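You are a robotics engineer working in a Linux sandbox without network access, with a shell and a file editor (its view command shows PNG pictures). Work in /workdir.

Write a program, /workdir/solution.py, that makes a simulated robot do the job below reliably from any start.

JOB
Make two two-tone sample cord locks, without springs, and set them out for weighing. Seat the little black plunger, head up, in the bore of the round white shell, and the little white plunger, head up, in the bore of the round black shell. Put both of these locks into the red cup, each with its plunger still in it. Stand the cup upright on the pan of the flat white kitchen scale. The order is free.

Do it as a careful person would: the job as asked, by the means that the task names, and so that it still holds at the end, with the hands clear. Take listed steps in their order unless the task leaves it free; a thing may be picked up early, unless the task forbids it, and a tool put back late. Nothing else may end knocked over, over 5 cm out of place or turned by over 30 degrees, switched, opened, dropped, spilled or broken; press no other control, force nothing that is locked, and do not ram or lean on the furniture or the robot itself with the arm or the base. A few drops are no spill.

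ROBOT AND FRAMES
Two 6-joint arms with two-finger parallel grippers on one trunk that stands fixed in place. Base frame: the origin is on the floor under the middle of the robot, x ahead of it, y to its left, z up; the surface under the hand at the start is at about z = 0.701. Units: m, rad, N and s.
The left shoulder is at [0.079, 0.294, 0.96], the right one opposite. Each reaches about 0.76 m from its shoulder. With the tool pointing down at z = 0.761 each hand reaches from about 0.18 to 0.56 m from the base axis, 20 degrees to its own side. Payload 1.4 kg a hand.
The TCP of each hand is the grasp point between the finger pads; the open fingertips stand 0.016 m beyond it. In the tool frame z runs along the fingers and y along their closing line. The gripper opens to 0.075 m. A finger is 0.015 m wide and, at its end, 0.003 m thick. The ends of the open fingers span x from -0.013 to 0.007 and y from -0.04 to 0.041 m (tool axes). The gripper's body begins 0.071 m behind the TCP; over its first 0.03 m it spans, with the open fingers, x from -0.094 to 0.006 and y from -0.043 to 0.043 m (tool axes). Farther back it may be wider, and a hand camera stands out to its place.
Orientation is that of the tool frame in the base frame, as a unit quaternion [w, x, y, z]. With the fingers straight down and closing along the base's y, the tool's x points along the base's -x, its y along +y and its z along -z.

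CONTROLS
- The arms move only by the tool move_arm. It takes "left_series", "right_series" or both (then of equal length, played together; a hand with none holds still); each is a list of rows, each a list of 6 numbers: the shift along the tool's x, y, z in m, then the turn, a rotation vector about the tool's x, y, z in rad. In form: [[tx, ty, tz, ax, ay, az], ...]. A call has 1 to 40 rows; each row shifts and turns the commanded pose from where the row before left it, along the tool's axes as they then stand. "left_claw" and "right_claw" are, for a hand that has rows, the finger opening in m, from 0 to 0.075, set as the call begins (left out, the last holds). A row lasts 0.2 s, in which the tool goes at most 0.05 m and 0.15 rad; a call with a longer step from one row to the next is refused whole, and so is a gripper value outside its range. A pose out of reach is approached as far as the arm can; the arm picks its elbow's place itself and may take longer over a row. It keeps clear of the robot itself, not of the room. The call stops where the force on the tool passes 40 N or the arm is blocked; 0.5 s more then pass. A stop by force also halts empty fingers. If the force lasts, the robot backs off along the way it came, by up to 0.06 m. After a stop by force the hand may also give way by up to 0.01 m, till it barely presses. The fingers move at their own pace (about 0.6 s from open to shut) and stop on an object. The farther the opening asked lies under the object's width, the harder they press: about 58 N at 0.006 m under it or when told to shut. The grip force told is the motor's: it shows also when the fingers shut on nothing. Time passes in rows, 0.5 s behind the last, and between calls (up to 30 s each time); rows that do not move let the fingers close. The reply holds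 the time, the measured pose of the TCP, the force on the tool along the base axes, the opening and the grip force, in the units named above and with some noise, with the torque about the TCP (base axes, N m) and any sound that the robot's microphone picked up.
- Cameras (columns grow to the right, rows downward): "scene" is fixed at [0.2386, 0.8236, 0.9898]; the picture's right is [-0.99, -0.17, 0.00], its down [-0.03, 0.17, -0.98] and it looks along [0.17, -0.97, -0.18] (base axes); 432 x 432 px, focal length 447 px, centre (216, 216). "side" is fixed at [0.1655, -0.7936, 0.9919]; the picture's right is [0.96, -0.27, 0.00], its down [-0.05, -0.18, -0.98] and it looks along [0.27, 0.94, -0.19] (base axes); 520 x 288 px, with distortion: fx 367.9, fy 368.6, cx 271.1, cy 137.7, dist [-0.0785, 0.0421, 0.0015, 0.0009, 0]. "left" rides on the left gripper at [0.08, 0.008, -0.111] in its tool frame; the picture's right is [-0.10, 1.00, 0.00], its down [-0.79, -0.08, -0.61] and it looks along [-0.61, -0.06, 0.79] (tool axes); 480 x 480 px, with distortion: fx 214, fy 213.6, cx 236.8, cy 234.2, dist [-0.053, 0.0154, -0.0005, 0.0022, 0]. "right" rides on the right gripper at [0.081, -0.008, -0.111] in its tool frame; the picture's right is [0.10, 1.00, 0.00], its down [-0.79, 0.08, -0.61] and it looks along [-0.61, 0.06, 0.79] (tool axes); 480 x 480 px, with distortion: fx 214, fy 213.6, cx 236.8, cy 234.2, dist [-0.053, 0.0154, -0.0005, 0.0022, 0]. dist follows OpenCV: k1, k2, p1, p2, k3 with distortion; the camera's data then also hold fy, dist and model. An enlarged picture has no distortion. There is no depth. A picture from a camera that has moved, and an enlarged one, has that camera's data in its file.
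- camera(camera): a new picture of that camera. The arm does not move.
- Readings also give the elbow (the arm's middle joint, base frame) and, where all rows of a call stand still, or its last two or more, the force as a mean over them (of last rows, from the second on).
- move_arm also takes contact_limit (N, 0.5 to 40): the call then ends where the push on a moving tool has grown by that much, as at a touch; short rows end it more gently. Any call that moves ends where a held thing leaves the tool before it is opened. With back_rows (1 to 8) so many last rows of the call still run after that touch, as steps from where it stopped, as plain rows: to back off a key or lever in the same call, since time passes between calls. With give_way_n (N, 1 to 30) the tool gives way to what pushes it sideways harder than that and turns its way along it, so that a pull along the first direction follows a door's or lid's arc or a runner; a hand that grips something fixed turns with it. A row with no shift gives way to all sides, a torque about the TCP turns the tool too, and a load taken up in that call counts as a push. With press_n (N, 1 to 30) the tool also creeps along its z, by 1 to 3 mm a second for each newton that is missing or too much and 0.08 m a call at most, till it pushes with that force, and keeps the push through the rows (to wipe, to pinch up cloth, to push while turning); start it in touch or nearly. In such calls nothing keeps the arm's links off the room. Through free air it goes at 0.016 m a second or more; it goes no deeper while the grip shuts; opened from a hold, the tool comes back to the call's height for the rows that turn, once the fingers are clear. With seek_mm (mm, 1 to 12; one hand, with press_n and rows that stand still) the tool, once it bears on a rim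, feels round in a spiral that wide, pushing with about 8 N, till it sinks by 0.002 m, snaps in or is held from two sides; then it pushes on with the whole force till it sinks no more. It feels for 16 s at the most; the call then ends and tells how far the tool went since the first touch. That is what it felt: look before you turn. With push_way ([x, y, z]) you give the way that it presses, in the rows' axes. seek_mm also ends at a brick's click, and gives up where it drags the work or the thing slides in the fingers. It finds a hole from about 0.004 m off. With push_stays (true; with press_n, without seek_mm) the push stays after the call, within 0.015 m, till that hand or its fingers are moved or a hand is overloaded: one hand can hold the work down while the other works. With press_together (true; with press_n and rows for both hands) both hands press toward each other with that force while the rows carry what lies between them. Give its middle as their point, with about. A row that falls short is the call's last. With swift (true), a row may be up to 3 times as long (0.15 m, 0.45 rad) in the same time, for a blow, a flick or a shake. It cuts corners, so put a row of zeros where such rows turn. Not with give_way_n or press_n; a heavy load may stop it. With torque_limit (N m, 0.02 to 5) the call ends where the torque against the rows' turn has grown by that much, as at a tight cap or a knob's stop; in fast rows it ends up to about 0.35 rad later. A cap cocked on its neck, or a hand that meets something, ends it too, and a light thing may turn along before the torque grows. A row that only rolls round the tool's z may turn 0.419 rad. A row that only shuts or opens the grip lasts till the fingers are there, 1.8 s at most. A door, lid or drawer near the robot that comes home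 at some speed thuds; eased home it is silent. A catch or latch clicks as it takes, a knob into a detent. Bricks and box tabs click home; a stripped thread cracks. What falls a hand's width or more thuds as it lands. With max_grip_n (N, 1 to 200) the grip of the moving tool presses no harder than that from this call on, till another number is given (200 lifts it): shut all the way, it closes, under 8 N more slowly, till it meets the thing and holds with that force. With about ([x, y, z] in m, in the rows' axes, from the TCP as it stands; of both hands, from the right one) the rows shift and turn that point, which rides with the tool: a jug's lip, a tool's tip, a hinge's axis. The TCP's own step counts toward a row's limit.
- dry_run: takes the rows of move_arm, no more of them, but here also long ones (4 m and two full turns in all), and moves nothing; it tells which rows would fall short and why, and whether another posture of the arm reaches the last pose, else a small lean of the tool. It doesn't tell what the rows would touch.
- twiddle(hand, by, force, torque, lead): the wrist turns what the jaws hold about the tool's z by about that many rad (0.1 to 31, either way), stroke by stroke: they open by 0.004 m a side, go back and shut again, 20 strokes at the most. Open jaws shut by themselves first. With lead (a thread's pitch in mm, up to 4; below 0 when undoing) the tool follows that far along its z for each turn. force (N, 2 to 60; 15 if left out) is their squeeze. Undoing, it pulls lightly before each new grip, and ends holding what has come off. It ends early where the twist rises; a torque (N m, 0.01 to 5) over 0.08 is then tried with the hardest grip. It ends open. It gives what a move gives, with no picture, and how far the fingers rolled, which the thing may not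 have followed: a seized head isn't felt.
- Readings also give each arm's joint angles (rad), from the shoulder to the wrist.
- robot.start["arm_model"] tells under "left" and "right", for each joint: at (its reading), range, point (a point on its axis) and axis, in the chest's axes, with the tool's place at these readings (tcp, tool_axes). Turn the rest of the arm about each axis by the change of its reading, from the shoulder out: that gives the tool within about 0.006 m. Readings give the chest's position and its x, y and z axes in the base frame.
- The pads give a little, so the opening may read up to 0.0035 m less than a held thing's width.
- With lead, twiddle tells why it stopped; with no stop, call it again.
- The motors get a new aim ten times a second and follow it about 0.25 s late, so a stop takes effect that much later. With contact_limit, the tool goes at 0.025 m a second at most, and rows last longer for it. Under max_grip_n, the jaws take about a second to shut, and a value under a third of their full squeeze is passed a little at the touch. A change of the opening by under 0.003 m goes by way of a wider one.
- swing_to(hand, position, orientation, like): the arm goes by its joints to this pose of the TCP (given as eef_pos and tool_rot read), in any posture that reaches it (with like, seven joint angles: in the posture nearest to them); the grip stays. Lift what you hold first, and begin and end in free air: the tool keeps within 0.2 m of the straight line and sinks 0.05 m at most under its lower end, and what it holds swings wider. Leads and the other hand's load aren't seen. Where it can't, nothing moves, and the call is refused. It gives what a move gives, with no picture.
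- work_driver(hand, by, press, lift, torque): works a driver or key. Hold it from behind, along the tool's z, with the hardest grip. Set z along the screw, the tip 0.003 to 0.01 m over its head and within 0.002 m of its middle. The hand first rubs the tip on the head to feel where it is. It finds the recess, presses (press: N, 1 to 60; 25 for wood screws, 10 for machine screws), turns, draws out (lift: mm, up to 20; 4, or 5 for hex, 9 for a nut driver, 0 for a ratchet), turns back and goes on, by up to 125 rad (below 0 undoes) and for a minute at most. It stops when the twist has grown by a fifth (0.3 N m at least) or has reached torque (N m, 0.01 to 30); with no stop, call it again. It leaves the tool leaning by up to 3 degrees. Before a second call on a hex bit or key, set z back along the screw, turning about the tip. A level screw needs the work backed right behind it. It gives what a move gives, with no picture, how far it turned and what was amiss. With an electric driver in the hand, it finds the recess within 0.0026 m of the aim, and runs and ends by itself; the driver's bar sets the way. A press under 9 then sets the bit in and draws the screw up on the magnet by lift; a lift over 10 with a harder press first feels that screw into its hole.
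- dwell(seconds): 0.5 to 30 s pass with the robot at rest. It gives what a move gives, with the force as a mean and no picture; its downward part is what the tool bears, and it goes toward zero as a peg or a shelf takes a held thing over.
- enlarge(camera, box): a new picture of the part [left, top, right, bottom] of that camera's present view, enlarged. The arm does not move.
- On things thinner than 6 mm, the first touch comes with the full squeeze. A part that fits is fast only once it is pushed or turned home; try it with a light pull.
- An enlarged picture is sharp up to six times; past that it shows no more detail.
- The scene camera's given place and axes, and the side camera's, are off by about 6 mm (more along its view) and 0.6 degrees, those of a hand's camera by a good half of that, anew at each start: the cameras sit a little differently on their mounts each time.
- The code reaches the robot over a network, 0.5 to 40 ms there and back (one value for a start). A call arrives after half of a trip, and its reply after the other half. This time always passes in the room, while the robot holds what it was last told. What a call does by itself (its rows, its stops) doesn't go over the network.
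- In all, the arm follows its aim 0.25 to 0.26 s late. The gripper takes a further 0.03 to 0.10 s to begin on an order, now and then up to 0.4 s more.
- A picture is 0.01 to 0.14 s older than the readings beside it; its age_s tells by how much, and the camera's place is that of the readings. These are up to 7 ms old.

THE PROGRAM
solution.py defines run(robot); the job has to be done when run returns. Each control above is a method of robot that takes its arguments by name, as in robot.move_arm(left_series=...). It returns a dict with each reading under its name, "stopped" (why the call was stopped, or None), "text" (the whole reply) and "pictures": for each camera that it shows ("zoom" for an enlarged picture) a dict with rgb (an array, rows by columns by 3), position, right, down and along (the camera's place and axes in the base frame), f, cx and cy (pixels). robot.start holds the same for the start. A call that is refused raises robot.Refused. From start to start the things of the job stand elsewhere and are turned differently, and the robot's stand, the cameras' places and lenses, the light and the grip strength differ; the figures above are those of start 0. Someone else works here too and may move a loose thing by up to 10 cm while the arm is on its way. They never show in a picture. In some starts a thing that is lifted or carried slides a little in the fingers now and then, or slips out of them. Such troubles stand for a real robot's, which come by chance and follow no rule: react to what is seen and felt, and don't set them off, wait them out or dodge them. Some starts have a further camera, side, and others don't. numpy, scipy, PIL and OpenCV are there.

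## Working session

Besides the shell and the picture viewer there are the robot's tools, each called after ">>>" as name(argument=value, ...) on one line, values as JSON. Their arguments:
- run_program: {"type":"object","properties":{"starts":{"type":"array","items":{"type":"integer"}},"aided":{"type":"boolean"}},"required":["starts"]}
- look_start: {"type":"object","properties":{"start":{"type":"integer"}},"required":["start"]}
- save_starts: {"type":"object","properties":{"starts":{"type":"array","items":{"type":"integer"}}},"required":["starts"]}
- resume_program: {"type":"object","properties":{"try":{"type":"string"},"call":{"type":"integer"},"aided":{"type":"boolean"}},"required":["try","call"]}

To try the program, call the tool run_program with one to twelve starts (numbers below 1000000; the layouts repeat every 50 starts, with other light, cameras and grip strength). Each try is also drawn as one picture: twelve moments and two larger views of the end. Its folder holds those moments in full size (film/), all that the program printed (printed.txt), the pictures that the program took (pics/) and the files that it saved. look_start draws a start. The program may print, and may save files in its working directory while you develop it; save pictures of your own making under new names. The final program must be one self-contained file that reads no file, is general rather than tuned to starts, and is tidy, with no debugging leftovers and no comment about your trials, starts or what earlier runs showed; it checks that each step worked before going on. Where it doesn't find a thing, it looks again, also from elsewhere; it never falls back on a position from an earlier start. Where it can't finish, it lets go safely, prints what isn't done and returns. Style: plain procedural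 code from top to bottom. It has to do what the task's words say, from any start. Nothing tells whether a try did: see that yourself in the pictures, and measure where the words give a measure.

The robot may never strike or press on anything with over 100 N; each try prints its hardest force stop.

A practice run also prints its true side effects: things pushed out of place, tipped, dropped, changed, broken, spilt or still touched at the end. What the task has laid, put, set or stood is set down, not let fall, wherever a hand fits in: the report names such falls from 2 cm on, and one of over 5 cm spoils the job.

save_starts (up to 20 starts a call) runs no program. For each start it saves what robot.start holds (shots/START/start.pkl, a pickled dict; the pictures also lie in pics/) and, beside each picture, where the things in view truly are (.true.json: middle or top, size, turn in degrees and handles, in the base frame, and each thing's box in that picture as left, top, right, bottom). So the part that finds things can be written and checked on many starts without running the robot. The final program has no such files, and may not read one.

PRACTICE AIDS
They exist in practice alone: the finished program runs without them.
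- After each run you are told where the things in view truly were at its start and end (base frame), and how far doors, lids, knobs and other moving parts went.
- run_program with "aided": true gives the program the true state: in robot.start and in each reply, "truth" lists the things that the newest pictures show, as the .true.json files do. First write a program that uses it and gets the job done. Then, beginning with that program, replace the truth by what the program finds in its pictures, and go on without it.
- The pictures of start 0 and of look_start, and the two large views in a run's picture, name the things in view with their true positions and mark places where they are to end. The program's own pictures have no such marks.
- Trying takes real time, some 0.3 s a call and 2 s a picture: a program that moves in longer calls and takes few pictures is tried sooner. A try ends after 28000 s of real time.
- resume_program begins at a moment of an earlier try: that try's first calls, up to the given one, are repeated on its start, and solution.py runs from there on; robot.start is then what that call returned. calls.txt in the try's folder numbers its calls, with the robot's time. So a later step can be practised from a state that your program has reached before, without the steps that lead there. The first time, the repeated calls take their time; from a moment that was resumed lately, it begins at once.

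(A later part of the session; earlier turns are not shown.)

```bash
cd /workdir; cat dev/src/70_parts.py
```

```text
# ---------------------------------------------------------------- handling the small parts

STANDS = {"plunger": PEG_HEIGHT / 2, "shell": BALL_BELOW}  # a part's middle over the ground
GRIP_AT = {"plunger": -0.0005, "shell": -0.002}  # the fingertips over its middle
WIDTH = {"plunger": 2 * PEG, "shell": 2 * BALL}
GENTLE_GRIP, GRIP = 5, 15  # N; a part that still stands on the mat is gripped gently
STEEP_TILTS = (0.0, 0.1, -0.1, 0.2, -0.2, 0.3)  # with the fingers near plumb, the soft arm pushes straight down
TILTS = STEEP_TILTS + (-0.3, 0.5, 0.7)


def grip_point(kind, place):
    return np.r_[place[:2], TABLE + STANDS[kind] + GRIP_AT[kind]]


def part_stance(job, arm, name, tilt, extra=lambda yaw: 0.0):
    held = [arm["held"]["name"]] if arm["held"] else []
    return best_stance(arm, grip_point(name[0], job["parts"][name]["place"]), tilt, obstacles(job, name, *held), extra)


def easiest(job, cost_of, plumbness, tilts=TILTS):
    """The arm and the tilt for which something costs least, as (cost, arm, tilt). Plumbness is the price of tilting."""
    best = (np.inf, job["arms"][0], 0.0)
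    for tilt in tilts:
        for arm in job["arms"]:
            price = plumbness * tilt ** 2 + 0.2 * arm["parked"]
            if price < best[0]:
                best = cheapest([best, (price + cost_of(arm, tilt), arm, tilt)])
    return best


def held_place(arm):
    place, axes = pose(arm)
    return place + axes @ arm["held"]["middle"]


def carrying(arm, target, goal, up=UP):
    """The stance, turned like a target as nearly as may be, in which the held thing stands upright with its middle at a goal."""
    axes = tool_axes(*target[3:])
    axes = turn(np.cross(axes @ arm["held"]["axis"], up)) @ axes
    return stance_of(goal - axes @ arm["held"]["middle"], axes)


def still_held(job, arm):
    """Whether the hand still holds its part; if not, the part is taken to lie under it."""
    if arm["held"] is None:
        return False
    name = arm["held"]["name"]
    job["parts"][name]["place"] = np.r_[held_place(arm)[:2], TABLE + STANDS[name[0]]]
    if arm["opening"] < 0.6 * WIDTH[name[0]]:
        log(job, "LOST", name, arm["opening"], held_place(arm))
        truth(job, arm)
        job["parts"][name]["near"] = None
        arm["held"] = None
    return arm["held"] is not None


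def lift(job, arm, height, **options):
    return go(job, arm, shifted(stance(arm), height * UP), stride=0.015, **options)


def look_round(job, arm, picture):
    """Notes anew what a near picture shows of the things that are in the hand's way."""
    note_obstacles(job, picture, near=True)
    if job["cup"] is not None and np.linalg.norm((job["cup"]["place"] - picture["eye"])[:2]) < 0.3:
        note_cup(job, arm, picture)


def measure_hand(job, arm):
    """Corrects the camera's place on the tool by where it sees the open fingertips against the bare mat."""
    for aside in (0.0, 0.1, -0.1, 0.2):
        spot = free_spot(job, [arm], 0.03, arm["points"][0] * [0, 0.3, 0] + [0.36, aside, 0])
        _, target = best_stance(arm, spot + 0.05 * UP, 0.0, obstacles(job))
        travel(job, arm, shifted(target, -0.03 * heading(target[3])))
        shifts = []
        for opening in (0.022, 0.033, OPENING):
            open_fingers(job, arm, opening)
            shifts.append(find_fingertips(arm, close_up(job, arm, tool_to_camera(arm, np.array([0.003, 0.0, TIP])))))
        log(job, "HAND", arm["hand"], spot, [shift if shift is None else (1000 * shift).round(1) for shift in shifts])
        if all(shift is not None for shift in shifts) and np.ptp(shifts, axis=0).max() < 0.0035:
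            arm.update(eye=arm["eye"] - arm["eye_axes"] @ np.mean(shifts, axis=0), measured=True)
            return True
    return False


def ready(job, arm):
    """Makes way for an arm, and measures its hand before its first use."""
    take_turn(job, arm)
    return arm["measured"] or measure_hand(job, arm)


def come_over(job, arm, name, tilt, extra=lambda yaw: 0.0):
    """Brings the hand over a part and finds the part from there. Returns the stance for working at it, or None."""
    skip = [arm["held"]["name"]] if arm["held"] else []
    rise = HOVER if job["parts"][name]["near"] == arm["hand"] else HIGH
    for _ in range(6):
        if not ready(job, arm):
            break
        before = job["parts"][name]["place"]
        cost, target = part_stance(job, arm, name, tilt, extra)
        log(job, "over", arm["hand"], name, rise, cost, target)
        if cost == np.inf or not travel(job, arm, hovering(target, rise), *skip) or skip and not still_held(job, arm):
            break
        found = look_again(job, arm, job["parts"][name], 0.012)
        if rise == HIGH or not found:
            picture = wide_view(job, arm)
            found = found or note_parts(job, arm, picture, [name], before)
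            look_round(job, arm, picture)
        if not found and rise == HIGH:
            doubt(job, name)
            if not (arm["held"] and known(job, name)):
                break
        job["parts"][name]["near"] = arm["hand"] if found else None
        shift = (job["parts"][name]["place"] - before) * [1, 1, 0]
        if np.linalg.norm(shift) > 0.02: log(job, "MOVED", name, shift * 1000)
        if found and rise == HOVER and np.linalg.norm(shift) < 0.02 and extra(target[3]) < np.inf:
            return shifted(target, shift)
        rise = HOVER if found else HIGH
    return None


def steer(job, arm, part, target, height, slack):
    """Steers the open fingertips by sight to a height over a part's middle."""
    for step in range(9):
        goal = part["place"] + height * UP
        miss = (goal - stance(arm)[:3]) @ tool_axes(target[3])
        log(job, "  miss", miss * 1000, part["up"] * 57, part["share"])
        if np.all(np.abs(miss) < np.array(slack) * (1 + 0.12 * step)):
            return True
        far = np.linalg.norm(miss) > 0.02
        if not (go(job, arm, np.r_[goal + 0.008 * far * UP, target[3:]], stride=0.015) and look_again(job, arm, part, 0.008)):
            break
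    return False


def grip(job, arm, part, target):
    """Closes in on a part by sight and shuts the fingers on it; on anything else they open again."""
    height, width = GRIP_AT[part["kind"]], WIDTH[part["kind"]]
    if not steer(job, arm, part, target, height, (0.0025, 0.0015, 0.002)):
        return False
    open_fingers(job, arm, width + 0.008)
    if look_again(job, arm, part) and steer(job, arm, part, target, height, (0.0018, 0.0013, 0.0012)):
        shut_fingers(job, arm, GENTLE_GRIP)
        log(job, "  grip", arm["opening"] * 1000)
        if -0.0035 < arm["opening"] - width < 0.0015:
            return True
    open_fingers(job, arm, OPENING)
    return False


def pick_up(job, arm, name, tilt, extra=lambda yaw: 0.0):
    """Picks a part up, and measures how it sits in the fingers."""
    target = come_over(job, arm, name, tilt, extra)
    if target is None:
        return False
    part = job["parts"][name]
    if not grip(job, arm, part, target):
        arm["failed"].append(target)
        lift(job, arm, HOVER)
        return False
    place, axes = pose(arm)
    arm["held"] = {"name": name, "middle": (part["place"] - place) @ axes * [1, 0, 1], "axis": unit(UP @ axes * [1, 0, 1]),
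                   "hole": part["hole"] - stance(arm)[3]}
    part["clearness"] = 0.0
    lift(job, arm, 0.02)
    if pose(arm)[0][2] - place[2] < 0.008:
        log(job, "STUCK", name)
        open_fingers(job, arm, OPENING)
        lift(job, arm, HOVER)
        return False
    shut_fingers(job, arm, GRIP)
    truth(job, arm, "lifted")
    return still_held(job, arm) and measure_held(job, arm)


def touch_down(job, arm):
    """Lowers the held thing step by step until it sinks no more, and takes the push off it."""
    for _ in range(8):
        before = stance(arm)
        go(job, arm, shifted(before, -0.007 * UP), stride=0.003, free=False)
        log(job, "  sank", 1000 * (before[2] - stance(arm)[2]), held_place(arm) * 1000)
        if before[2] - stance(arm)[2] < 0.0025:
            break
    let_off(job, arm)


def set_down(job, arm, spot):
    """Stands the held part on the mat."""
    name = arm["held"]["name"]
    tilt = np.arctan2(-arm["held"]["axis"][0], -arm["held"]["axis"][2])
    _, target = best_stance(arm, grip_point(name[0], spot), tilt, obstacles(job, name))
    target = carrying(arm, target, spot + STANDS[name[0]] * UP)
    log(job, "set down", name, target)
    travel(job, arm, shifted(target, 0.025 * UP), name)
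    if still_held(job, arm):
        lift(job, arm, -0.01)
        touch_down(job, arm)
        truth(job, arm, "down")
        job["parts"][name]["near"] = arm["hand"]
        still_held(job, arm)
    open_fingers(job, arm, OPENING)
    lift(job, arm, HOVER)
    truth(job, arm, "set")


def free_hands(job):
    """Stands what a hand still holds on a free spot."""
    for arm in job["arms"]:
        if still_held(job, arm):
            set_down(job, arm, free_spot(job, [arm], BALL, held_place(arm), arm["held"]["name"]))


def shift_part(job, name, takers):
    """Stands a part where these arms reach it with ease."""
    def cost_of(arm, tilt):
        return part_stance(job, arm, name, tilt)[0] + best_stance(arm, grip_point(name[0], spots[arm["hand"]]), tilt, obstacles(job, name))[0]

    spots = {arm["hand"]: free_spot(job, takers + [arm], BALL, job["parts"][name]["place"], name) for arm in job["arms"]}
    cost, arm, tilt = easiest(job, cost_of, 2)
    log(job, "SHIFT", name, spots[arm["hand"]], cost, arm["hand"], tilt)
    job["patience"] += 2
    if cost < np.inf and pick_up(job, arm, name, tilt):
        set_down(job, arm, spots[arm["hand"]])


def follow_shell(job, arm, shell, reach):
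    """Measures the place of a shell that the held plunger partly hides."""
    picture = look_at(job, arm, shell["place"])
    axis = UP @ picture["axes"]
    middle, share = find_outline(picture, lambda place: shell_outline(place, axis, True), in_camera(picture, shell["place"]), reach, (1.0,))
    trace("follow %.2f" % share, picture, shell_outline(middle, axis, True))
    if share > 0.5:
        shell["place"] = in_room(picture, middle)
    return share > 0.5


def twist_left(arm, shell, yaw):
    """How far the hand has to turn from a yaw for the held plunger's barbs to line up with a shell's cord hole."""
    return half_wrap(shell["hole"] - arm["held"]["hole"] - yaw)


def enter_bore(job, arm, shell, target):
    """Steers the held plunger over a shell's bore and lowers it in, a few millimetres between one look and the next."""
    over = lambda gap: shell["place"] + (BALL_ABOVE + gap + PEG_HEIGHT / 2) * UP
    at = lambda gap: carrying(arm, target + [0, 0, 0, twist_left(arm, shell, target[3]), 0, 0], over(gap))
    miss = lambda: (held_place(arm) - over(0.0)) @ tool_axes(target[3])
    go(job, arm, at(0.014), stride=0.015)
    if not (still_held(job, arm) and measure_held(job, arm) and look_again(job, arm, shell)) or abs(twist_left(arm, shell, target[3])) > 0.4:
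        return False
    for step in range(8):
        go(job, arm, *[at(0.011)] * (step > 0), at(0.002), stride=0.005)
        if not (still_held(job, arm) and follow_shell(job, arm, shell, 0.006)):
            return False
        log(job, "  bore miss", miss() * 1000)
        if np.linalg.norm(miss()[:2]) < 0.0011 + 0.0001 * step:
            break
    else:
        return False
    log(job, "  OVER", step, (miss() * 1000).round(1), rel(job, arm, target[3]))
    depth, wiggle = miss()[2], 0.0
    for _ in range(6):
        start, end = stance(arm), shifted(stance(arm), over(-min(max(depth, -0.001) + 0.0045, 0.007)) - held_place(arm))
        asides = [wiggle * heading(target[3] + step * np.pi / 2) for step in range(5)] + [np.zeros(3)]
        go(job, arm, *[shifted(start + (end - start) * (step + 1) / 6, aside) for step, aside in enumerate(asides)], free=False)
        seen = still_held(job, arm) and follow_shell(job, arm, shell, 0.006)
        log(job, "  IN", seen, arm["held"] and (miss() * 1000).round(1), rel(job, arm, target[3]))
        if not seen or np.linalg.norm(miss()[:2]) > 0.0035 or miss()[2] > 0.0052:
            break
        depth, wiggle = miss()[2], 0.0012 * (miss()[2] - depth < 0.0015)
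    let_off(job, arm)
    return seen and miss()[2] > 0.003 + max(0.0, 2 * np.linalg.norm(miss()[:2]) - 0.003)


def find_hole(job, arm, name, tilt):
    """Looks at a part from one side after another until its cord hole shows clearly."""
    yaws = []
    for _ in range(3):
        target = come_over(job, arm, name, tilt, lambda yaw: sum(6 * max(0, 1 - abs(half_wrap(yaw - other)) / 0.8) for other in yaws))
        if target is None or job["parts"][name]["clearness"] >= CLEAR:
            return
        yaws.append(target[3])
    job["parts"][name]["clearness"] = CLEAR


def entering_cost(job, arm, tone, tilt, yaw):
    """The cost of the stance in which a plunger, if gripped at a yaw, enters its shell with the cord holes in line."""
    names = ("shell", tone), ("plunger", OTHER[tone])
    shell, plunger = (job["parts"][name] for name in names)
    point = grip_point("shell", shell["place"])
    aside = half_wrap(yaw + shell["hole"] - plunger["hole"] - bearing(arm, point))
    targets = [np.r_[point, bearing(arm, point) + way, tilt, 0.0] for way in (aside, aside - np.sign(aside) * np.pi) if abs(way) < 1.9]
    return best_of(arm, targets, obstacles(job, *names))[0] + 0.4 * np.sin(yaw - plunger["hole"]) ** 2


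def enter_plunger(job, tone):
    """Puts the plunger of the other tone into the bore of the shell of this one, turned so that its barbs can latch."""
    shell, plunger = ("shell", tone), ("plunger", OTHER[tone])
    unclear = [name for name in (shell, plunger) if job["parts"][name]["clearness"] < CLEAR]

    def cost_of(arm, tilt):
        if unclear:
            return sum(part_stance(job, arm, name, tilt)[0] for name in (shell, plunger))
        return part_stance(job, arm, plunger, tilt, lambda yaw: entering_cost(job, arm, tone, tilt, yaw))[0]

    alone, picker, _ = easiest(job, lambda arm, tilt: part_stance(job, arm, plunger, tilt)[0], 12)
    cost, arm, tilt = easiest(job, cost_of, 12)
    log(job, "SEAT", tone, unclear, alone, cost, arm["hand"], tilt)
    if cost > alone + job["patience"]:
        return shift_part(job, shell, [picker])
    for name in unclear:
        find_hole(job, arm, name, tilt)
    if unclear or not pick_up(job, arm, plunger, tilt, lambda yaw: entering_cost(job, arm, tone, tilt, yaw)):
        return
    twist = lambda yaw: abs(twist_left(arm, job["parts"][shell], yaw))
    for _ in range(4):
        target = come_over(job, arm, shell, tilt, lambda yaw: (twist(yaw) / 0.15) ** 2 if twist(yaw) < 0.25 else np.inf)
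        if target is None:
            return
        if enter_bore(job, arm, job["parts"][shell], target):
            open_fingers(job, arm, OPENING)
            lift(job, arm, 0.02)
            log(job, "  LET GO", rel(job, arm, target[3]))
            del job["parts"][plunger]
            job["stages"][tone] = "entered"
            return
        lift(job, arm, 0.025)
        if not still_held(job, arm):
            return
    arm["failed"].append(target)


def push_home(job, tone):
    """Pushes a plunger down in its shell with the shut fingertips until it snaps in."""
    name = ("shell", tone)
    cost, arm, tilt = easiest(job, lambda arm, tilt: part_stance(job, arm, name, tilt)[0], 12, STEEP_TILTS)
    log(job, "PUSH", name, cost, arm["hand"], tilt)
    if cost > job["patience"] + 2:
        return shift_part(job, name, job["arms"])
    target = come_over(job, arm, name, tilt)
    if target is None:
        return
    lock = job["parts"][name]
    at = lambda height: np.r_[lock["place"] + height * UP, target[3:]]
    aside = lambda: np.linalg.norm((stance(arm)[:3] - lock["place"])[:2])
    stand_still(job, arm, 4, **{arm["hand"] + "_claw": 0.003})
    pushed = False
    for _ in range(3):
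        if job["snapped"] or pushed or not steer(job, arm, lock, target, 0.023, (0.0015, 0.0012, 0.003)):
            break
        go(job, arm, at(0.011), stride=0.002, free=False)
        for force in (5, 10, 15):
            if job["snapped"] or not look_again(job, arm, lock) or aside() > 0.003:
                break
            bear_down(job, arm, UP, force)
            pushed = force == 15
            log(job, "  pushed", force, (1000 * (stance(arm)[:3] - lock["place"]) @ tool_axes(target[3])).round(1), rel(job, arm, target[3]))
        log(job, "  ended", (1000 * (stance(arm)[:3] - lock["place"]) @ tool_axes(target[3])).round(1))
        let_off(job, arm)
        lift(job, arm, 0.015)
        if not look_again(job, arm, lock, 0.012):
            break
    log(job, "  SNAPPED", job["snapped"], rel(job, arm, target[3]))
    travel(job, arm, hovering(target))
    if not job["snapped"] and note_parts(job, arm, wide_view(job, arm), [("plunger", OTHER[tone])], lock["place"]):
        job["stages"][tone] = "apart"
    elif not job["snapped"]:
        arm["failed"].append(target)
        job["pushes"] += pushed
```

```bash
cd /workdir; cat dev/src/75_cup.py dev/src/80_run.py; cat dev/mk.sh dev/chk.py dev/t48.py
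```

```text
# ---------------------------------------------------------------- filling and moving the cup

CUP_FLOOR = 0.002
CUP_SPOTS = ((0.012, 0.55), (-0.01, 0.21))  # how far beyond the cup's middle each lock goes, and the tilt that fits there
CUP_REACH = 0.046  # how deep under the rim the fingers can take a lock's middle
PINCH_DEPTH, PINCH_ROLL = 0.017, 0.16


def filling_stance(job, arm, name):
    """The stance in which a lock stands in the cup, across from the lock that is already there."""
    others = [spot for tone, spot in job["filled"].items() if tone != name[1]]
    ahead, tilt = CUP_SPOTS[len(others)]
    floor = np.r_[job["cup"]["place"][:2], TABLE + CUP_HEIGHT - CUP_REACH + GRIP_AT["shell"]]
    yaws = [yaw for yaw in yaws_at(arm, floor) if all(np.linalg.norm(ahead * heading(yaw) - spot) > 0.0215 for spot in others)]
    targets = [np.r_[floor + ahead * heading(yaw), yaw, tilt, 0.0] for yaw in yaws]
    return best_of(arm, targets, obstacles(job, "cup", name)) if targets else (np.inf, None)


def find_cup(job, arm):
    """Finds the cup from near by, and tells how far it is from where it was thought to be."""
    before = job["cup"]["place"]
    job["cup"] = measure_cup(job, arm, before) or job["cup"] | {"lost": True}
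    if "lost" in job["cup"] and not note_cup(job, arm, wide_view(job, arm)):
        log(job, "NO CUP")
        return np.inf
    log(job, "  cup", job["cup"]["place"] * 1000, job["cup"]["up"] * 57, job["cup"]["share"])
    return np.linalg.norm((job["cup"]["place"] - before)[:2])


def put_in_cup(job, tone):
    """Lowers a lock into the cup as far as the fingers fit, and lets it go there."""
    name = ("shell", tone)
    ahead, tilt = CUP_SPOTS[len(job["filled"])]
    cost, arm, tilt = easiest(job, lambda arm, tilt: 0.5 * part_stance(job, arm, name, tilt)[0] + filling_stance(job, arm, name)[0], 0, [tilt])
    log(job, "FILL", tone, cost, arm["hand"], tilt)
    if cost > job["patience"] + 0.5:
        if min(filling_stance(job, arm, name)[0] for arm in job["arms"]) < job["patience"]:
            return shift_part(job, name, job["arms"])
        job["patience"] += 2
        return clear_cup(job)
    if not pick_up(job, arm, name, tilt):
        return
    for _ in range(4):
        cost, target = filling_stance(job, arm, name) if known(job, "cup") and ready(job, arm) else (np.inf, None)
        if cost == np.inf or not travel(job, arm, shifted(target, (CUP_REACH + 0.03) * UP), name) or not still_held(job, arm):
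            return
        if find_cup(job, arm) < 0.02:
            break
    else:
        return
    spot = ahead * heading(target[3])
    at = lambda depth: carrying(arm, target, job["cup"]["place"] + spot - depth * job["cup"]["up"], job["cup"]["up"])
    go(job, arm, at(-0.018), at(0.012), stride=0.015)
    if not still_held(job, arm) or find_cup(job, arm) > 0.01:
        return lift(job, arm, HOVER)
    go(job, arm, at(0.022), at(CUP_REACH), stride=0.008)
    log(job, "  depth", (1000 * (job["cup"]["place"] + spot - held_place(arm)) @ tool_axes(target[3])).round(1))
    truth(job, arm, "low")
    open_fingers(job, arm, WIDTH["shell"] + 0.005)
    lift(job, arm, CUP_HEIGHT + 0.015)
    truth(job, arm, "out")
    job["filled"][tone] = spot
    del job["parts"][name]


def peering_stance(job, arm, point):
    """A stance from which the hand's camera looks steeply down on a point."""
    choices = []
    for slant in (0.0, 0.1, 0.2, 0.3):
        for spin in np.arange(-1.8, 1.81, 0.3):
            axes = tool_axes(bearing(arm, point), slant) @ turn([0, 0, spin])
            target = stance_of(point - axes @ (arm["eye"] + [0, 0, 0.24]), axes)
            choices.append((stance_cost(arm, target, obstacles(job), 0.0) + 20 * slant ** 2, target))
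    return cheapest(choices)


def look_into_cup(job):
    """Notes which locks are in the cup, if a camera can get over it."""
    heads = lambda: job["cup"]["place"] - (CUP_HEIGHT - CUP_FLOOR - 2 * BALL_BELOW) * job["cup"]["up"]
    for _ in range(3):
        cost, arm, _ = easiest(job, lambda arm, _: peering_stance(job, arm, heads())[0], 0, [0.0])
        if cost == np.inf:
            return
        take_turn(job, arm)
        log(job, "PEER", cost, arm["hand"])
        travel(job, arm, peering_stance(job, arm, heads())[1])
        moved = find_cup(job, arm)
        if moved == np.inf:
            return
        if moved < 0.035:
            picture = close_up(job, arm, (heads() - camera_pose(arm)[0]) @ camera_pose(arm)[1], 110)
            trace("peer", picture, shell_outline(in_camera(picture, heads()), UP))
            truth(job, arm, "peer")
            job["filled"] = locks_in_cup(picture, heads())
            pickle.dump((picture, heads(), job["cup"]["up"]), open("peer.pkl", "wb"))  # DBG
            return


def pan_middle(job):
    return job["scale"]["middle"] + 0.018 * heading(job["scale"]["yaw"])


def ground_under(job, place):
    """The height of the scale's top if a place is over the scale, else that of the table."""
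    inside = job["scale"] and np.all(np.abs((place - job["scale"]["middle"]) @ turn([0, 0, job["scale"]["yaw"]]))[:2] < [SCALE_LENGTH / 2, SCALE_WIDTH / 2])
    return TABLE + SCALE_HEIGHT * bool(inside)


def pinch_stance(place, yaw, tilt, side):
    """The stance in which the fingers hold the side wall of a cup whose rim's middle is at a place."""
    wall = side * (CUP - PINCH_DEPTH * np.tan(PINCH_ROLL) - 0.001) * heading(yaw + np.pi / 2)
    return np.r_[place + wall + 0.008 * np.sin(tilt) * heading(yaw) - PINCH_DEPTH * UP, yaw, tilt, -side * PINCH_ROLL]


def plan_cup_move(job, spot, arms):
    """The arm and the two stances for taking the cup to a spot, as (cost, arm, first, second)."""
    things = [obstacles(job, "cup"), obstacles(job, "cup", "scale")]
    rims = [np.r_[place[:2], ground_under(job, place) + CUP_HEIGHT] for place in (job["cup"]["place"], spot)]
    choices = []
    for arm in arms:
        for tilt in (0.3, 0.5, 0.65, 0.75, 0.85, 0.92):
            for side in (-1, 1):
                ends = [best_of(arm, [pinch_stance(rim, yaw, tilt, side) for yaw in yaws_at(arm, rim)[4:-4]], near, HOVER) for rim, near in zip(rims, things)]
                choices.append((ends[0][0] + ends[1][0] + 2 * tilt ** 2, arm, ends[0][1], ends[1][1]))
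    return cheapest(choices)


def holds_cup(job, arm):
    """Whether the hand's camera sees red where the wall of the held cup should be."""
    picture, held = wide_view(job, arm), arm["held"]
    rings = [ring(held["middle"] - depth * held["axis"], held["axis"], CUP - 0.16 * depth, np.linspace(-0.5, 0.5, 9), arm["eye"] - held["middle"])[0]
             for depth in (0.012, 0.018, 0.024)]
    across, down = np.clip(np.round(pixels(picture, tool_to_camera(arm, np.vstack(rings)))).astype(int), 0, 479).T
    red = (shades(np.log(picture["rgb"][down, across] + 4.0))[2] > 0.4).mean()
    trace("holds %.2f" % red, picture, [(tool_to_camera(arm, points), points) for points in rings])
    log(job, "  holds", float(red))
    job["cup"]["place"] = held_place(arm)
    return red > 0.6


def pinch_cup(job, arm, target):
    """Takes the cup by its side wall."""
    pinch = lambda: pinch_stance(job["cup"]["place"], *target[3:5], -np.sign(target[5]))
    if not travel(job, arm, hovering(target, HIGH)) or find_cup(job, arm) > 0.035:
        return False
    if not go(job, arm, shifted(pinch(), 0.06 * UP)) or find_cup(job, arm) > 0.012:
        return False
    go(job, arm, shifted(pinch(), 0.035 * UP), pinch(), stride=0.012)
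    log(job, "  pinch miss", (1000 * (pinch() - stance(arm))[:3] @ tool_axes(target[3])).round(1))
    middle = job["cup"]["place"] + tool_axes(target[3])[:, 1] * ((stance(arm) - pinch())[:3] @ tool_axes(target[3])[:, 1])
    for opening in (0.0132, 0.0099, 0.0066, 0.0033):  # shut at once, the fingers would jolt the light cup
        stand_still(job, arm, 2, max_grip_n=GENTLE_GRIP, **{arm["hand"] + "_claw": opening})
    shut_fingers(job, arm, GRIP)
    log(job, "  pinched", arm["opening"] * 1000)
    place, axes = pose(arm)
    arm["held"] = {"name": "cup", "middle": (middle - place) @ axes, "axis": job["cup"]["up"] @ axes}
    truth(job, arm, "pinched")
    return True


def move_cup(job, spot, arms=None):
    """Stands the cup on a spot."""
    cost, arm, first, second = plan_cup_move(job, spot, arms or job["arms"])
    log(job, "MOVE CUP", spot, cost, arm["hand"], first, second)
    if cost == np.inf:
        return
    if not (ready(job, arm) and pinch_cup(job, arm, first)):
        return arm["failed"].append(first)
    rim = np.r_[spot[:2], ground_under(job, spot) + CUP_HEIGHT]
    lift(job, arm, 0.028 + max(0.0, ground_under(job, spot) - ground_under(job, job["cup"]["place"])))
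    truth(job, arm, "cup lifted")
    if holds_cup(job, arm):
        travel(job, arm, carrying(arm, second, rim + 0.028 * UP), "cup")
        truth(job, arm, "cup over")
    if holds_cup(job, arm):
        lift(job, arm, -0.01)
        touch_down(job, arm)
        truth(job, arm, "cup down %s" % (stance(arm)[:3] * 1000).round())
        job["cup"]["place"] = held_place(arm)
    else:
        arm["failed"].append(first)
    open_fingers(job, arm, OPENING)
    truth(job, arm, "cup opened %s" % (stance(arm)[:3] * 1000).round())
    lift(job, arm, HOVER)
    truth(job, arm, "cup left %s" % (stance(arm)[:3] * 1000).round())
    go(job, arm, shifted(stance(arm), (HIGH - HOVER) * UP - 0.02 * heading(stance(arm)[3])))
    truth(job, arm, "cup set")


def clear_cup(job):
    """Stands the cup where both hands reach it with ease."""
    move_cup(job, free_spot(job, job["arms"], CUP, job["cup"]["place"], "cup"))


def view_scale(job, arm):
    """Looks at the scale from high up, and tells whether the cup stands upright on its pan."""
    take_turn(job, arm)
    way = bearing(arm, pan_middle(job))
    views = [np.r_[pan_middle(job)[:2] - back * heading(way)[:2], TABLE + 0.19, way, tilt, 0.0] for back, tilt in ((0.1, 0.6), (0.16, 0.6), (0.22, 0.6))]
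    view = next((view for view in views if inverse(arm, *stance_pose(view), margin=0.08) is not None), None)
    if view is None:
        return False
    swing(job, arm, view, claw=0.075)
    picture = wide_view(job, arm)
    note_obstacles(job, picture, near=True)
    seen = note_scale(job, picture)
    if not note_cup(job, arm, picture):
        return False
    off = (job["cup"]["place"] - CUP_HEIGHT * job["cup"]["up"] - pan_middle(job)) @ turn([0, 0, job["scale"]["yaw"]])
    log(job, "  OFF", seen, (off * 1000).round(), job["cup"]["up"] * 57)
    return np.abs(off[:2]).max() < 0.035 and off[2] > -0.011 and job["cup"]["up"][2] > 0.98


def cup_to_scale(job):
    """Stands the cup on the scale's pan, and tells whether it is then seen to stand there."""
    def spot(arm):
        away = (pan_middle(job) - arm["points"][0]) * [1, 1, 0]
        return pan_middle(job) - unit(away) * np.clip(np.linalg.norm(away) - 0.6, 0.0, 0.02)

    cost, arm, _, second = cheapest(plan_cup_move(job, spot(arm), [arm]) for arm in job["arms"])
    log(job, "SCALE", cost, arm["hand"], second)
    if cost == np.inf:
        clear_cup(job)
        return False
    if view_scale(job, arm):
        return True
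    move_cup(job, spot(arm), [arm])
    return view_scale(job, arm)


# ---------------------------------------------------------------- the job

def start_job(robot):
    job = {"robot": robot, "reply": robot.start, "arms": [make_arm(robot.start, hand) for hand in HANDS],
           **blank_table(),
           "doubted": [],  # places at which a part seemed to be, but couldn't be worked at
           "filled": {},  # the locks in the cup, by their shells' tones, and where in it they stand
           "stages": dict.fromkeys(OTHER, "apart"), "snapped": False, "weighed": False,
           "patience": 0}  # how awkward a stance may be before things are shifted to make it easier
    for arm in job["arms"]:
        mount_camera(arm, robot.start["pictures"][arm["hand"]])
    return job


def at_hand(job, name):
    """Whether a part is found, and where a hand can get at it. The cup is moved if it stands in the way."""
    for _ in range(3):
        if not known(job, name):
            break
        if any(part_stance(job, arm, name, tilt)[0] < np.inf for tilt in TILTS for arm in job["arms"]):
            return True
        if np.linalg.norm((job["parts"][name]["place"] - job["cup"]["place"])[:2]) < 2 * CUP:
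            clear_cup(job)
        else:
            doubt(job, name)
    return False


def make_lock(job, tone):
    """Takes the lock with the shell of this tone, step by step, from wherever it has got to into the cup."""
    shell, plunger = ("shell", tone), ("plunger", OTHER[tone])
    job.update(patience=2, snapped=False, pushes=0)
    for _ in range(16):
        if job["snapped"] or job["pushes"] == 2:
            job["stages"][tone] = "latched" if job["snapped"] else "pushed"
            job["parts"].pop(plunger, None)
        if not known(job, "cup"):
            return
        free_hands(job)
        if tone in job["filled"] or not at_hand(job, shell):
            return
        if job["stages"][tone] == "apart" and not known(job, plunger):
            job["stages"][tone] = "entered"  # if it is nowhere else, it may have fallen into the bore
        if job["stages"][tone] == "entered":
            push_home(job, tone)
        elif job["stages"][tone] != "apart":
            put_in_cup(job, tone)
        elif at_hand(job, plunger):
            enter_plunger(job, tone)
        else:
            return


def do_job(job):
    survey(job)
    for _ in range(2):
        for tone in OTHER:
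            make_lock(job, tone)
        free_hands(job)
        if known(job, "cup"):
            look_into_cup(job)
        if len(job["filled"]) == 2:
            break
    for _ in range(5):
        if not job["weighed"] and known(job, "cup") and known(job, "scale"):
            job["weighed"] = cup_to_scale(job)


def let_go(job):
    """Sets down what the hands still hold, and takes them out of the way."""
    for arm in job["arms"]:
        if arm["held"] and arm["held"]["name"] == "cup":
            touch_down(job, arm)
            open_fingers(job, arm, OPENING)
    free_hands(job)
    for arm in job["arms"]:
        park(job, arm)


def run(robot):
    job = start_job(robot)
    try:
        do_job(job)
    except robot.Refused as refusal:
        print("The robot refused a move:", refusal)
    except TimeoutError: print("CAP"); return  # DBG
    finally: dump()  # DBG
    let_go(job)
    for tone in OTHER:
        if job["stages"][tone] != "latched":
            print(f"Not done: the {OTHER[tone]} plunger was not heard to latch in the {tone} shell.")
        if tone not in job["filled"]:
            print(f"Not done: the lock with the {tone} shell is not seen in the cup.")
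    if not job["weighed"]:
        print("Not done: the cup is not seen to stand on the scale's pan.")
#!/bin/sh
# mk.sh experiment-files : builds solution.py from the sources and an experiment
cd /workdir && cat dev/src/[1-8]*.py "$@" > solution.py && python3 -c "import ast;ast.parse(open('solution.py').read())"
import dis,builtins,sys,types
src=open(sys.argv[1] if len(sys.argv)>1 else '/workdir/solution.py').read();g={};code=compile(src,'solution','exec');exec(code,g);used=set()
def walk(c):
    for i in dis.get_instructions(c):
        if i.opname in('LOAD_GLOBAL','LOAD_NAME'):
            used.add(i.argval)
            if i.argval not in g and not hasattr(builtins,i.argval): print('UNDEFINED',i.argval,c.co_name)
    for k in c.co_consts:
        if isinstance(k,types.CodeType): walk(k)
walk(code);print('unused:',[n for n in g if n not in used and not n.startswith('__')])
exec(open('/workdir/dev/lib.py').read())
def trace(*a): pass
def hole_scores(picture, kind, middle, axis, ways):
    limb, scores = shell_outline(middle, axis)[0][0], []
    for way in ways:
        across = unit(np.cross(axis, way))
        frame, score = np.array([np.cross(across, axis), across, axis]), 0.0
        for line, slack in hole_lines(kind):
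            outward = line * [1, 1, kind == "shell"]
            score += edge_support(picture, middle + line @ frame, outward @ frame @ unit(middle) < slack * np.linalg.norm(outward, axis=1))
        scores.append(score * middle[2] / picture["f"])
    return np.reshape(scores, (2, -1)).sum(axis=0)

def measure_lying(picture, guess, reach):
    middle=in_camera(picture,guess);along=lambda yaw:heading(yaw)@picture['axes']
    outline=lambda v:plunger_outline(v[:3],along(v[3]))
    starts=[]
    for yaw in np.arange(0,np.pi,np.pi/12):
        shift=best_shifts(picture,outline(np.r_[middle,yaw]),int(reach*picture['f']/middle[2]),1)[0]
        starts.append(np.r_[ray(picture,pixels(picture,middle)+shift)*middle[2],yaw])
    starts.sort(key=lambda v:-agreement(picture,outline(v)))
    values,share=max((fit_outline(picture,outline,v,[0.01]*3+[0.15]) for v in starts[:3]),key=lambda f:f[1])
    other=np.r_[values[:3]+0.0015*along(values[3]),values[3]+np.pi]
    ends=[]
    for v in (values,other):
        ways=ring(np.zeros(3),along(v[3]),1.0,np.radians(np.arange(0,360,6)),UP@picture['axes'])[0]
        ends.append(hole_scores(picture,'plunger',v[:3],along(v[3]),ways).max())
    v=(values,other)[int(ends[1]>ends[0])]
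    return v,share,ends,outline(v)
if __name__=='__main__':
  ims=[]
  for r in sorted(glob.glob('runs/049*/drop.pkl')):
    o=''
    for d in pickle.load(open(r,'rb')):
        p=d['picture'];g=np.array(d['truth']['centre'])
        if '34' in r: 
            w,_,_,_=measure_lying(p,g,0.028);g=np.r_[in_room(p,w[:3])[:2],g[2]]
        t=time.time();v,share,ends,cur=measure_lying(p,g,0.014);t=time.time()-t
        u=measure_plunger(p,g,0.014)
        o+=('\n' if d['k']==0 else '')+'%.2f/%.2f y%d m%.1f z%d | '%(share,u['share'] if u else 0,np.degrees(wrap(v[3])),1000*abs(ends[0]-ends[1]),1000*in_room(p,v[:3])[2])
        im=draw(p,cur,w=90,k=1);at=pixels(p,v[:3]);h=pixels(p,v[:3]+0.009*heading(v[3])@p['axes'])-outline_in_picture(p,cur)[0].mean(0)+90
        cv2.circle(im,tuple(int(x) for x in h),4,(0,255,0),-1);ims.append(cv2.resize(im,(140,140)))
    print(r[9:-9],o)
  print(t);sheet(ims,10)
```

```bash
cd /workdir; cp -r dev/src dev/src_ctx9; dev/mk.sh dev/none.py; python3 dev/chk.py; cat dev/none.py; cat dev/lg.sh; cat dev/lib.py; cat dev/exp_e.py; nproc
```

```text
unused: ['time', 'run']
#!/bin/sh
# lg.sh rundir [pattern to keep]
grep -v "blob\| bowl \|[0-9] cup \[" $1/log.txt | grep "${2:-.}" | sed 's/  */ /g; s/, /,/g; s/\[ /[/g; s/ \]/]/g; s/np.float64//g; s/array//g' | cut -c1-${W:-190}
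import pickle,glob,time,sys,os
for f in sorted(glob.glob('/workdir/dev/src/[1-8]*.py')): exec(open(f).read())
np.set_printoptions(linewidth=200,suppress=True,precision=2)
def draw(z,curves,w=100,k=2,hidden=None,gamma=1.0,at0=None):
    at,_=outline_in_picture(z,curves);c=(at.mean(0) if at0 is None else np.array(at0)).round().astype(int).clip(0,479)
    a=cv2.copyMakeBorder(z['rgb'][...,::-1],w,w,w,w,0)[c[1]:c[1]+2*w,c[0]:c[0]+2*w]
    a=(255*(a/255.)**gamma).astype(np.uint8)
    a=cv2.resize(a,None,fx=k,fy=k,interpolation=cv2.INTER_CUBIC)
    if hidden is not None: at=at[~hidden(at)]
    for p in at[::2]: cv2.circle(a,tuple(np.round((p-c+w+0.5)*k-0.5).astype(int)),0,(0,0,255),-1)
    return a
def sheet(ims,cols,name='view/a.png'):
    ims=list(ims)
    while len(ims)%cols: ims.append(ims[0]*0)
    cv2.imwrite(name,np.vstack([np.hstack(ims[i:i+cols]) for i in range(0,len(ims),cols)]))


def true_of(job,arm,kind,near):
    T=[t for t in order(job,'camera',camera=arm['hand'])['truth'] if t['name']=='cord lock '+kind]
    return min(T,key=lambda t:np.linalg.norm(np.array(t['centre'])[:2]-near[:2]),default=None)


def do_job(job):
    survey(job)
    D=[];rng=np.random.default_rng(int(1e4*abs(job['arms'][0]['q'][0])))
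    for name in [("plunger","black"),("plunger","white"),("shell","black"),("shell","white")]:
        for attempt in range(2):
            if name not in job['parts']: break
            cost,arm,tilt=easiest(job,lambda arm,tilt:part_stance(job,arm,name,tilt)[0],12)
            if cost==np.inf or not pick_up(job,arm,name,tilt): break
            spot=free_spot(job,[arm],0.03,held_place(arm),name)
            _,target=best_stance(arm,grip_point(name[0],spot),tilt,obstacles(job,name))
            h=rng.uniform(0.02,0.05)
            travel(job,arm,shifted(target,h*UP)+[0,0,0,0,attempt*(0.6 if name[0]=='plunger' else 0.85),0],name)
            open_fingers(job,arm,OPENING);lift(job,arm,0.03)
            t=true_of(job,arm,name[0],spot)
            print(name,attempt,round(h,3),t and ((1000*(np.array(t['centre'])-spot)).round(),t['tilt'],t['yaw']))
            if t is None: break
            job['parts'][name].update(place=np.array(t['centre']),near=None)
            if t['tilt']>20:
                for k,(rise,tl,dy) in enumerate([(0.19,0,0),(HIGH,0,0),(HOVER,0,0),(HOVER,0.2,1.0),(HOVER,-0.45,-1.0)]):
                    p=job['parts'][name]['place']
                    tg=np.r_[grip_point(name[0],p),bearing(arm,p)+dy,tl,0]
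                    if not travel(job,arm,hovering(tg,rise) if k else shifted(tg,0.19*UP-0.05*heading(tg[3]))): continue
                    pic=look_at(job,arm,p);wide=wide_view(job,arm) if k<2 else None
                    D.append(dict(name=name,picture=pic,wide=wide,truth=t,k=k,stance=stance(arm)))
                break
    pickle.dump(D,open('drop.pkl','wb'))
2
```

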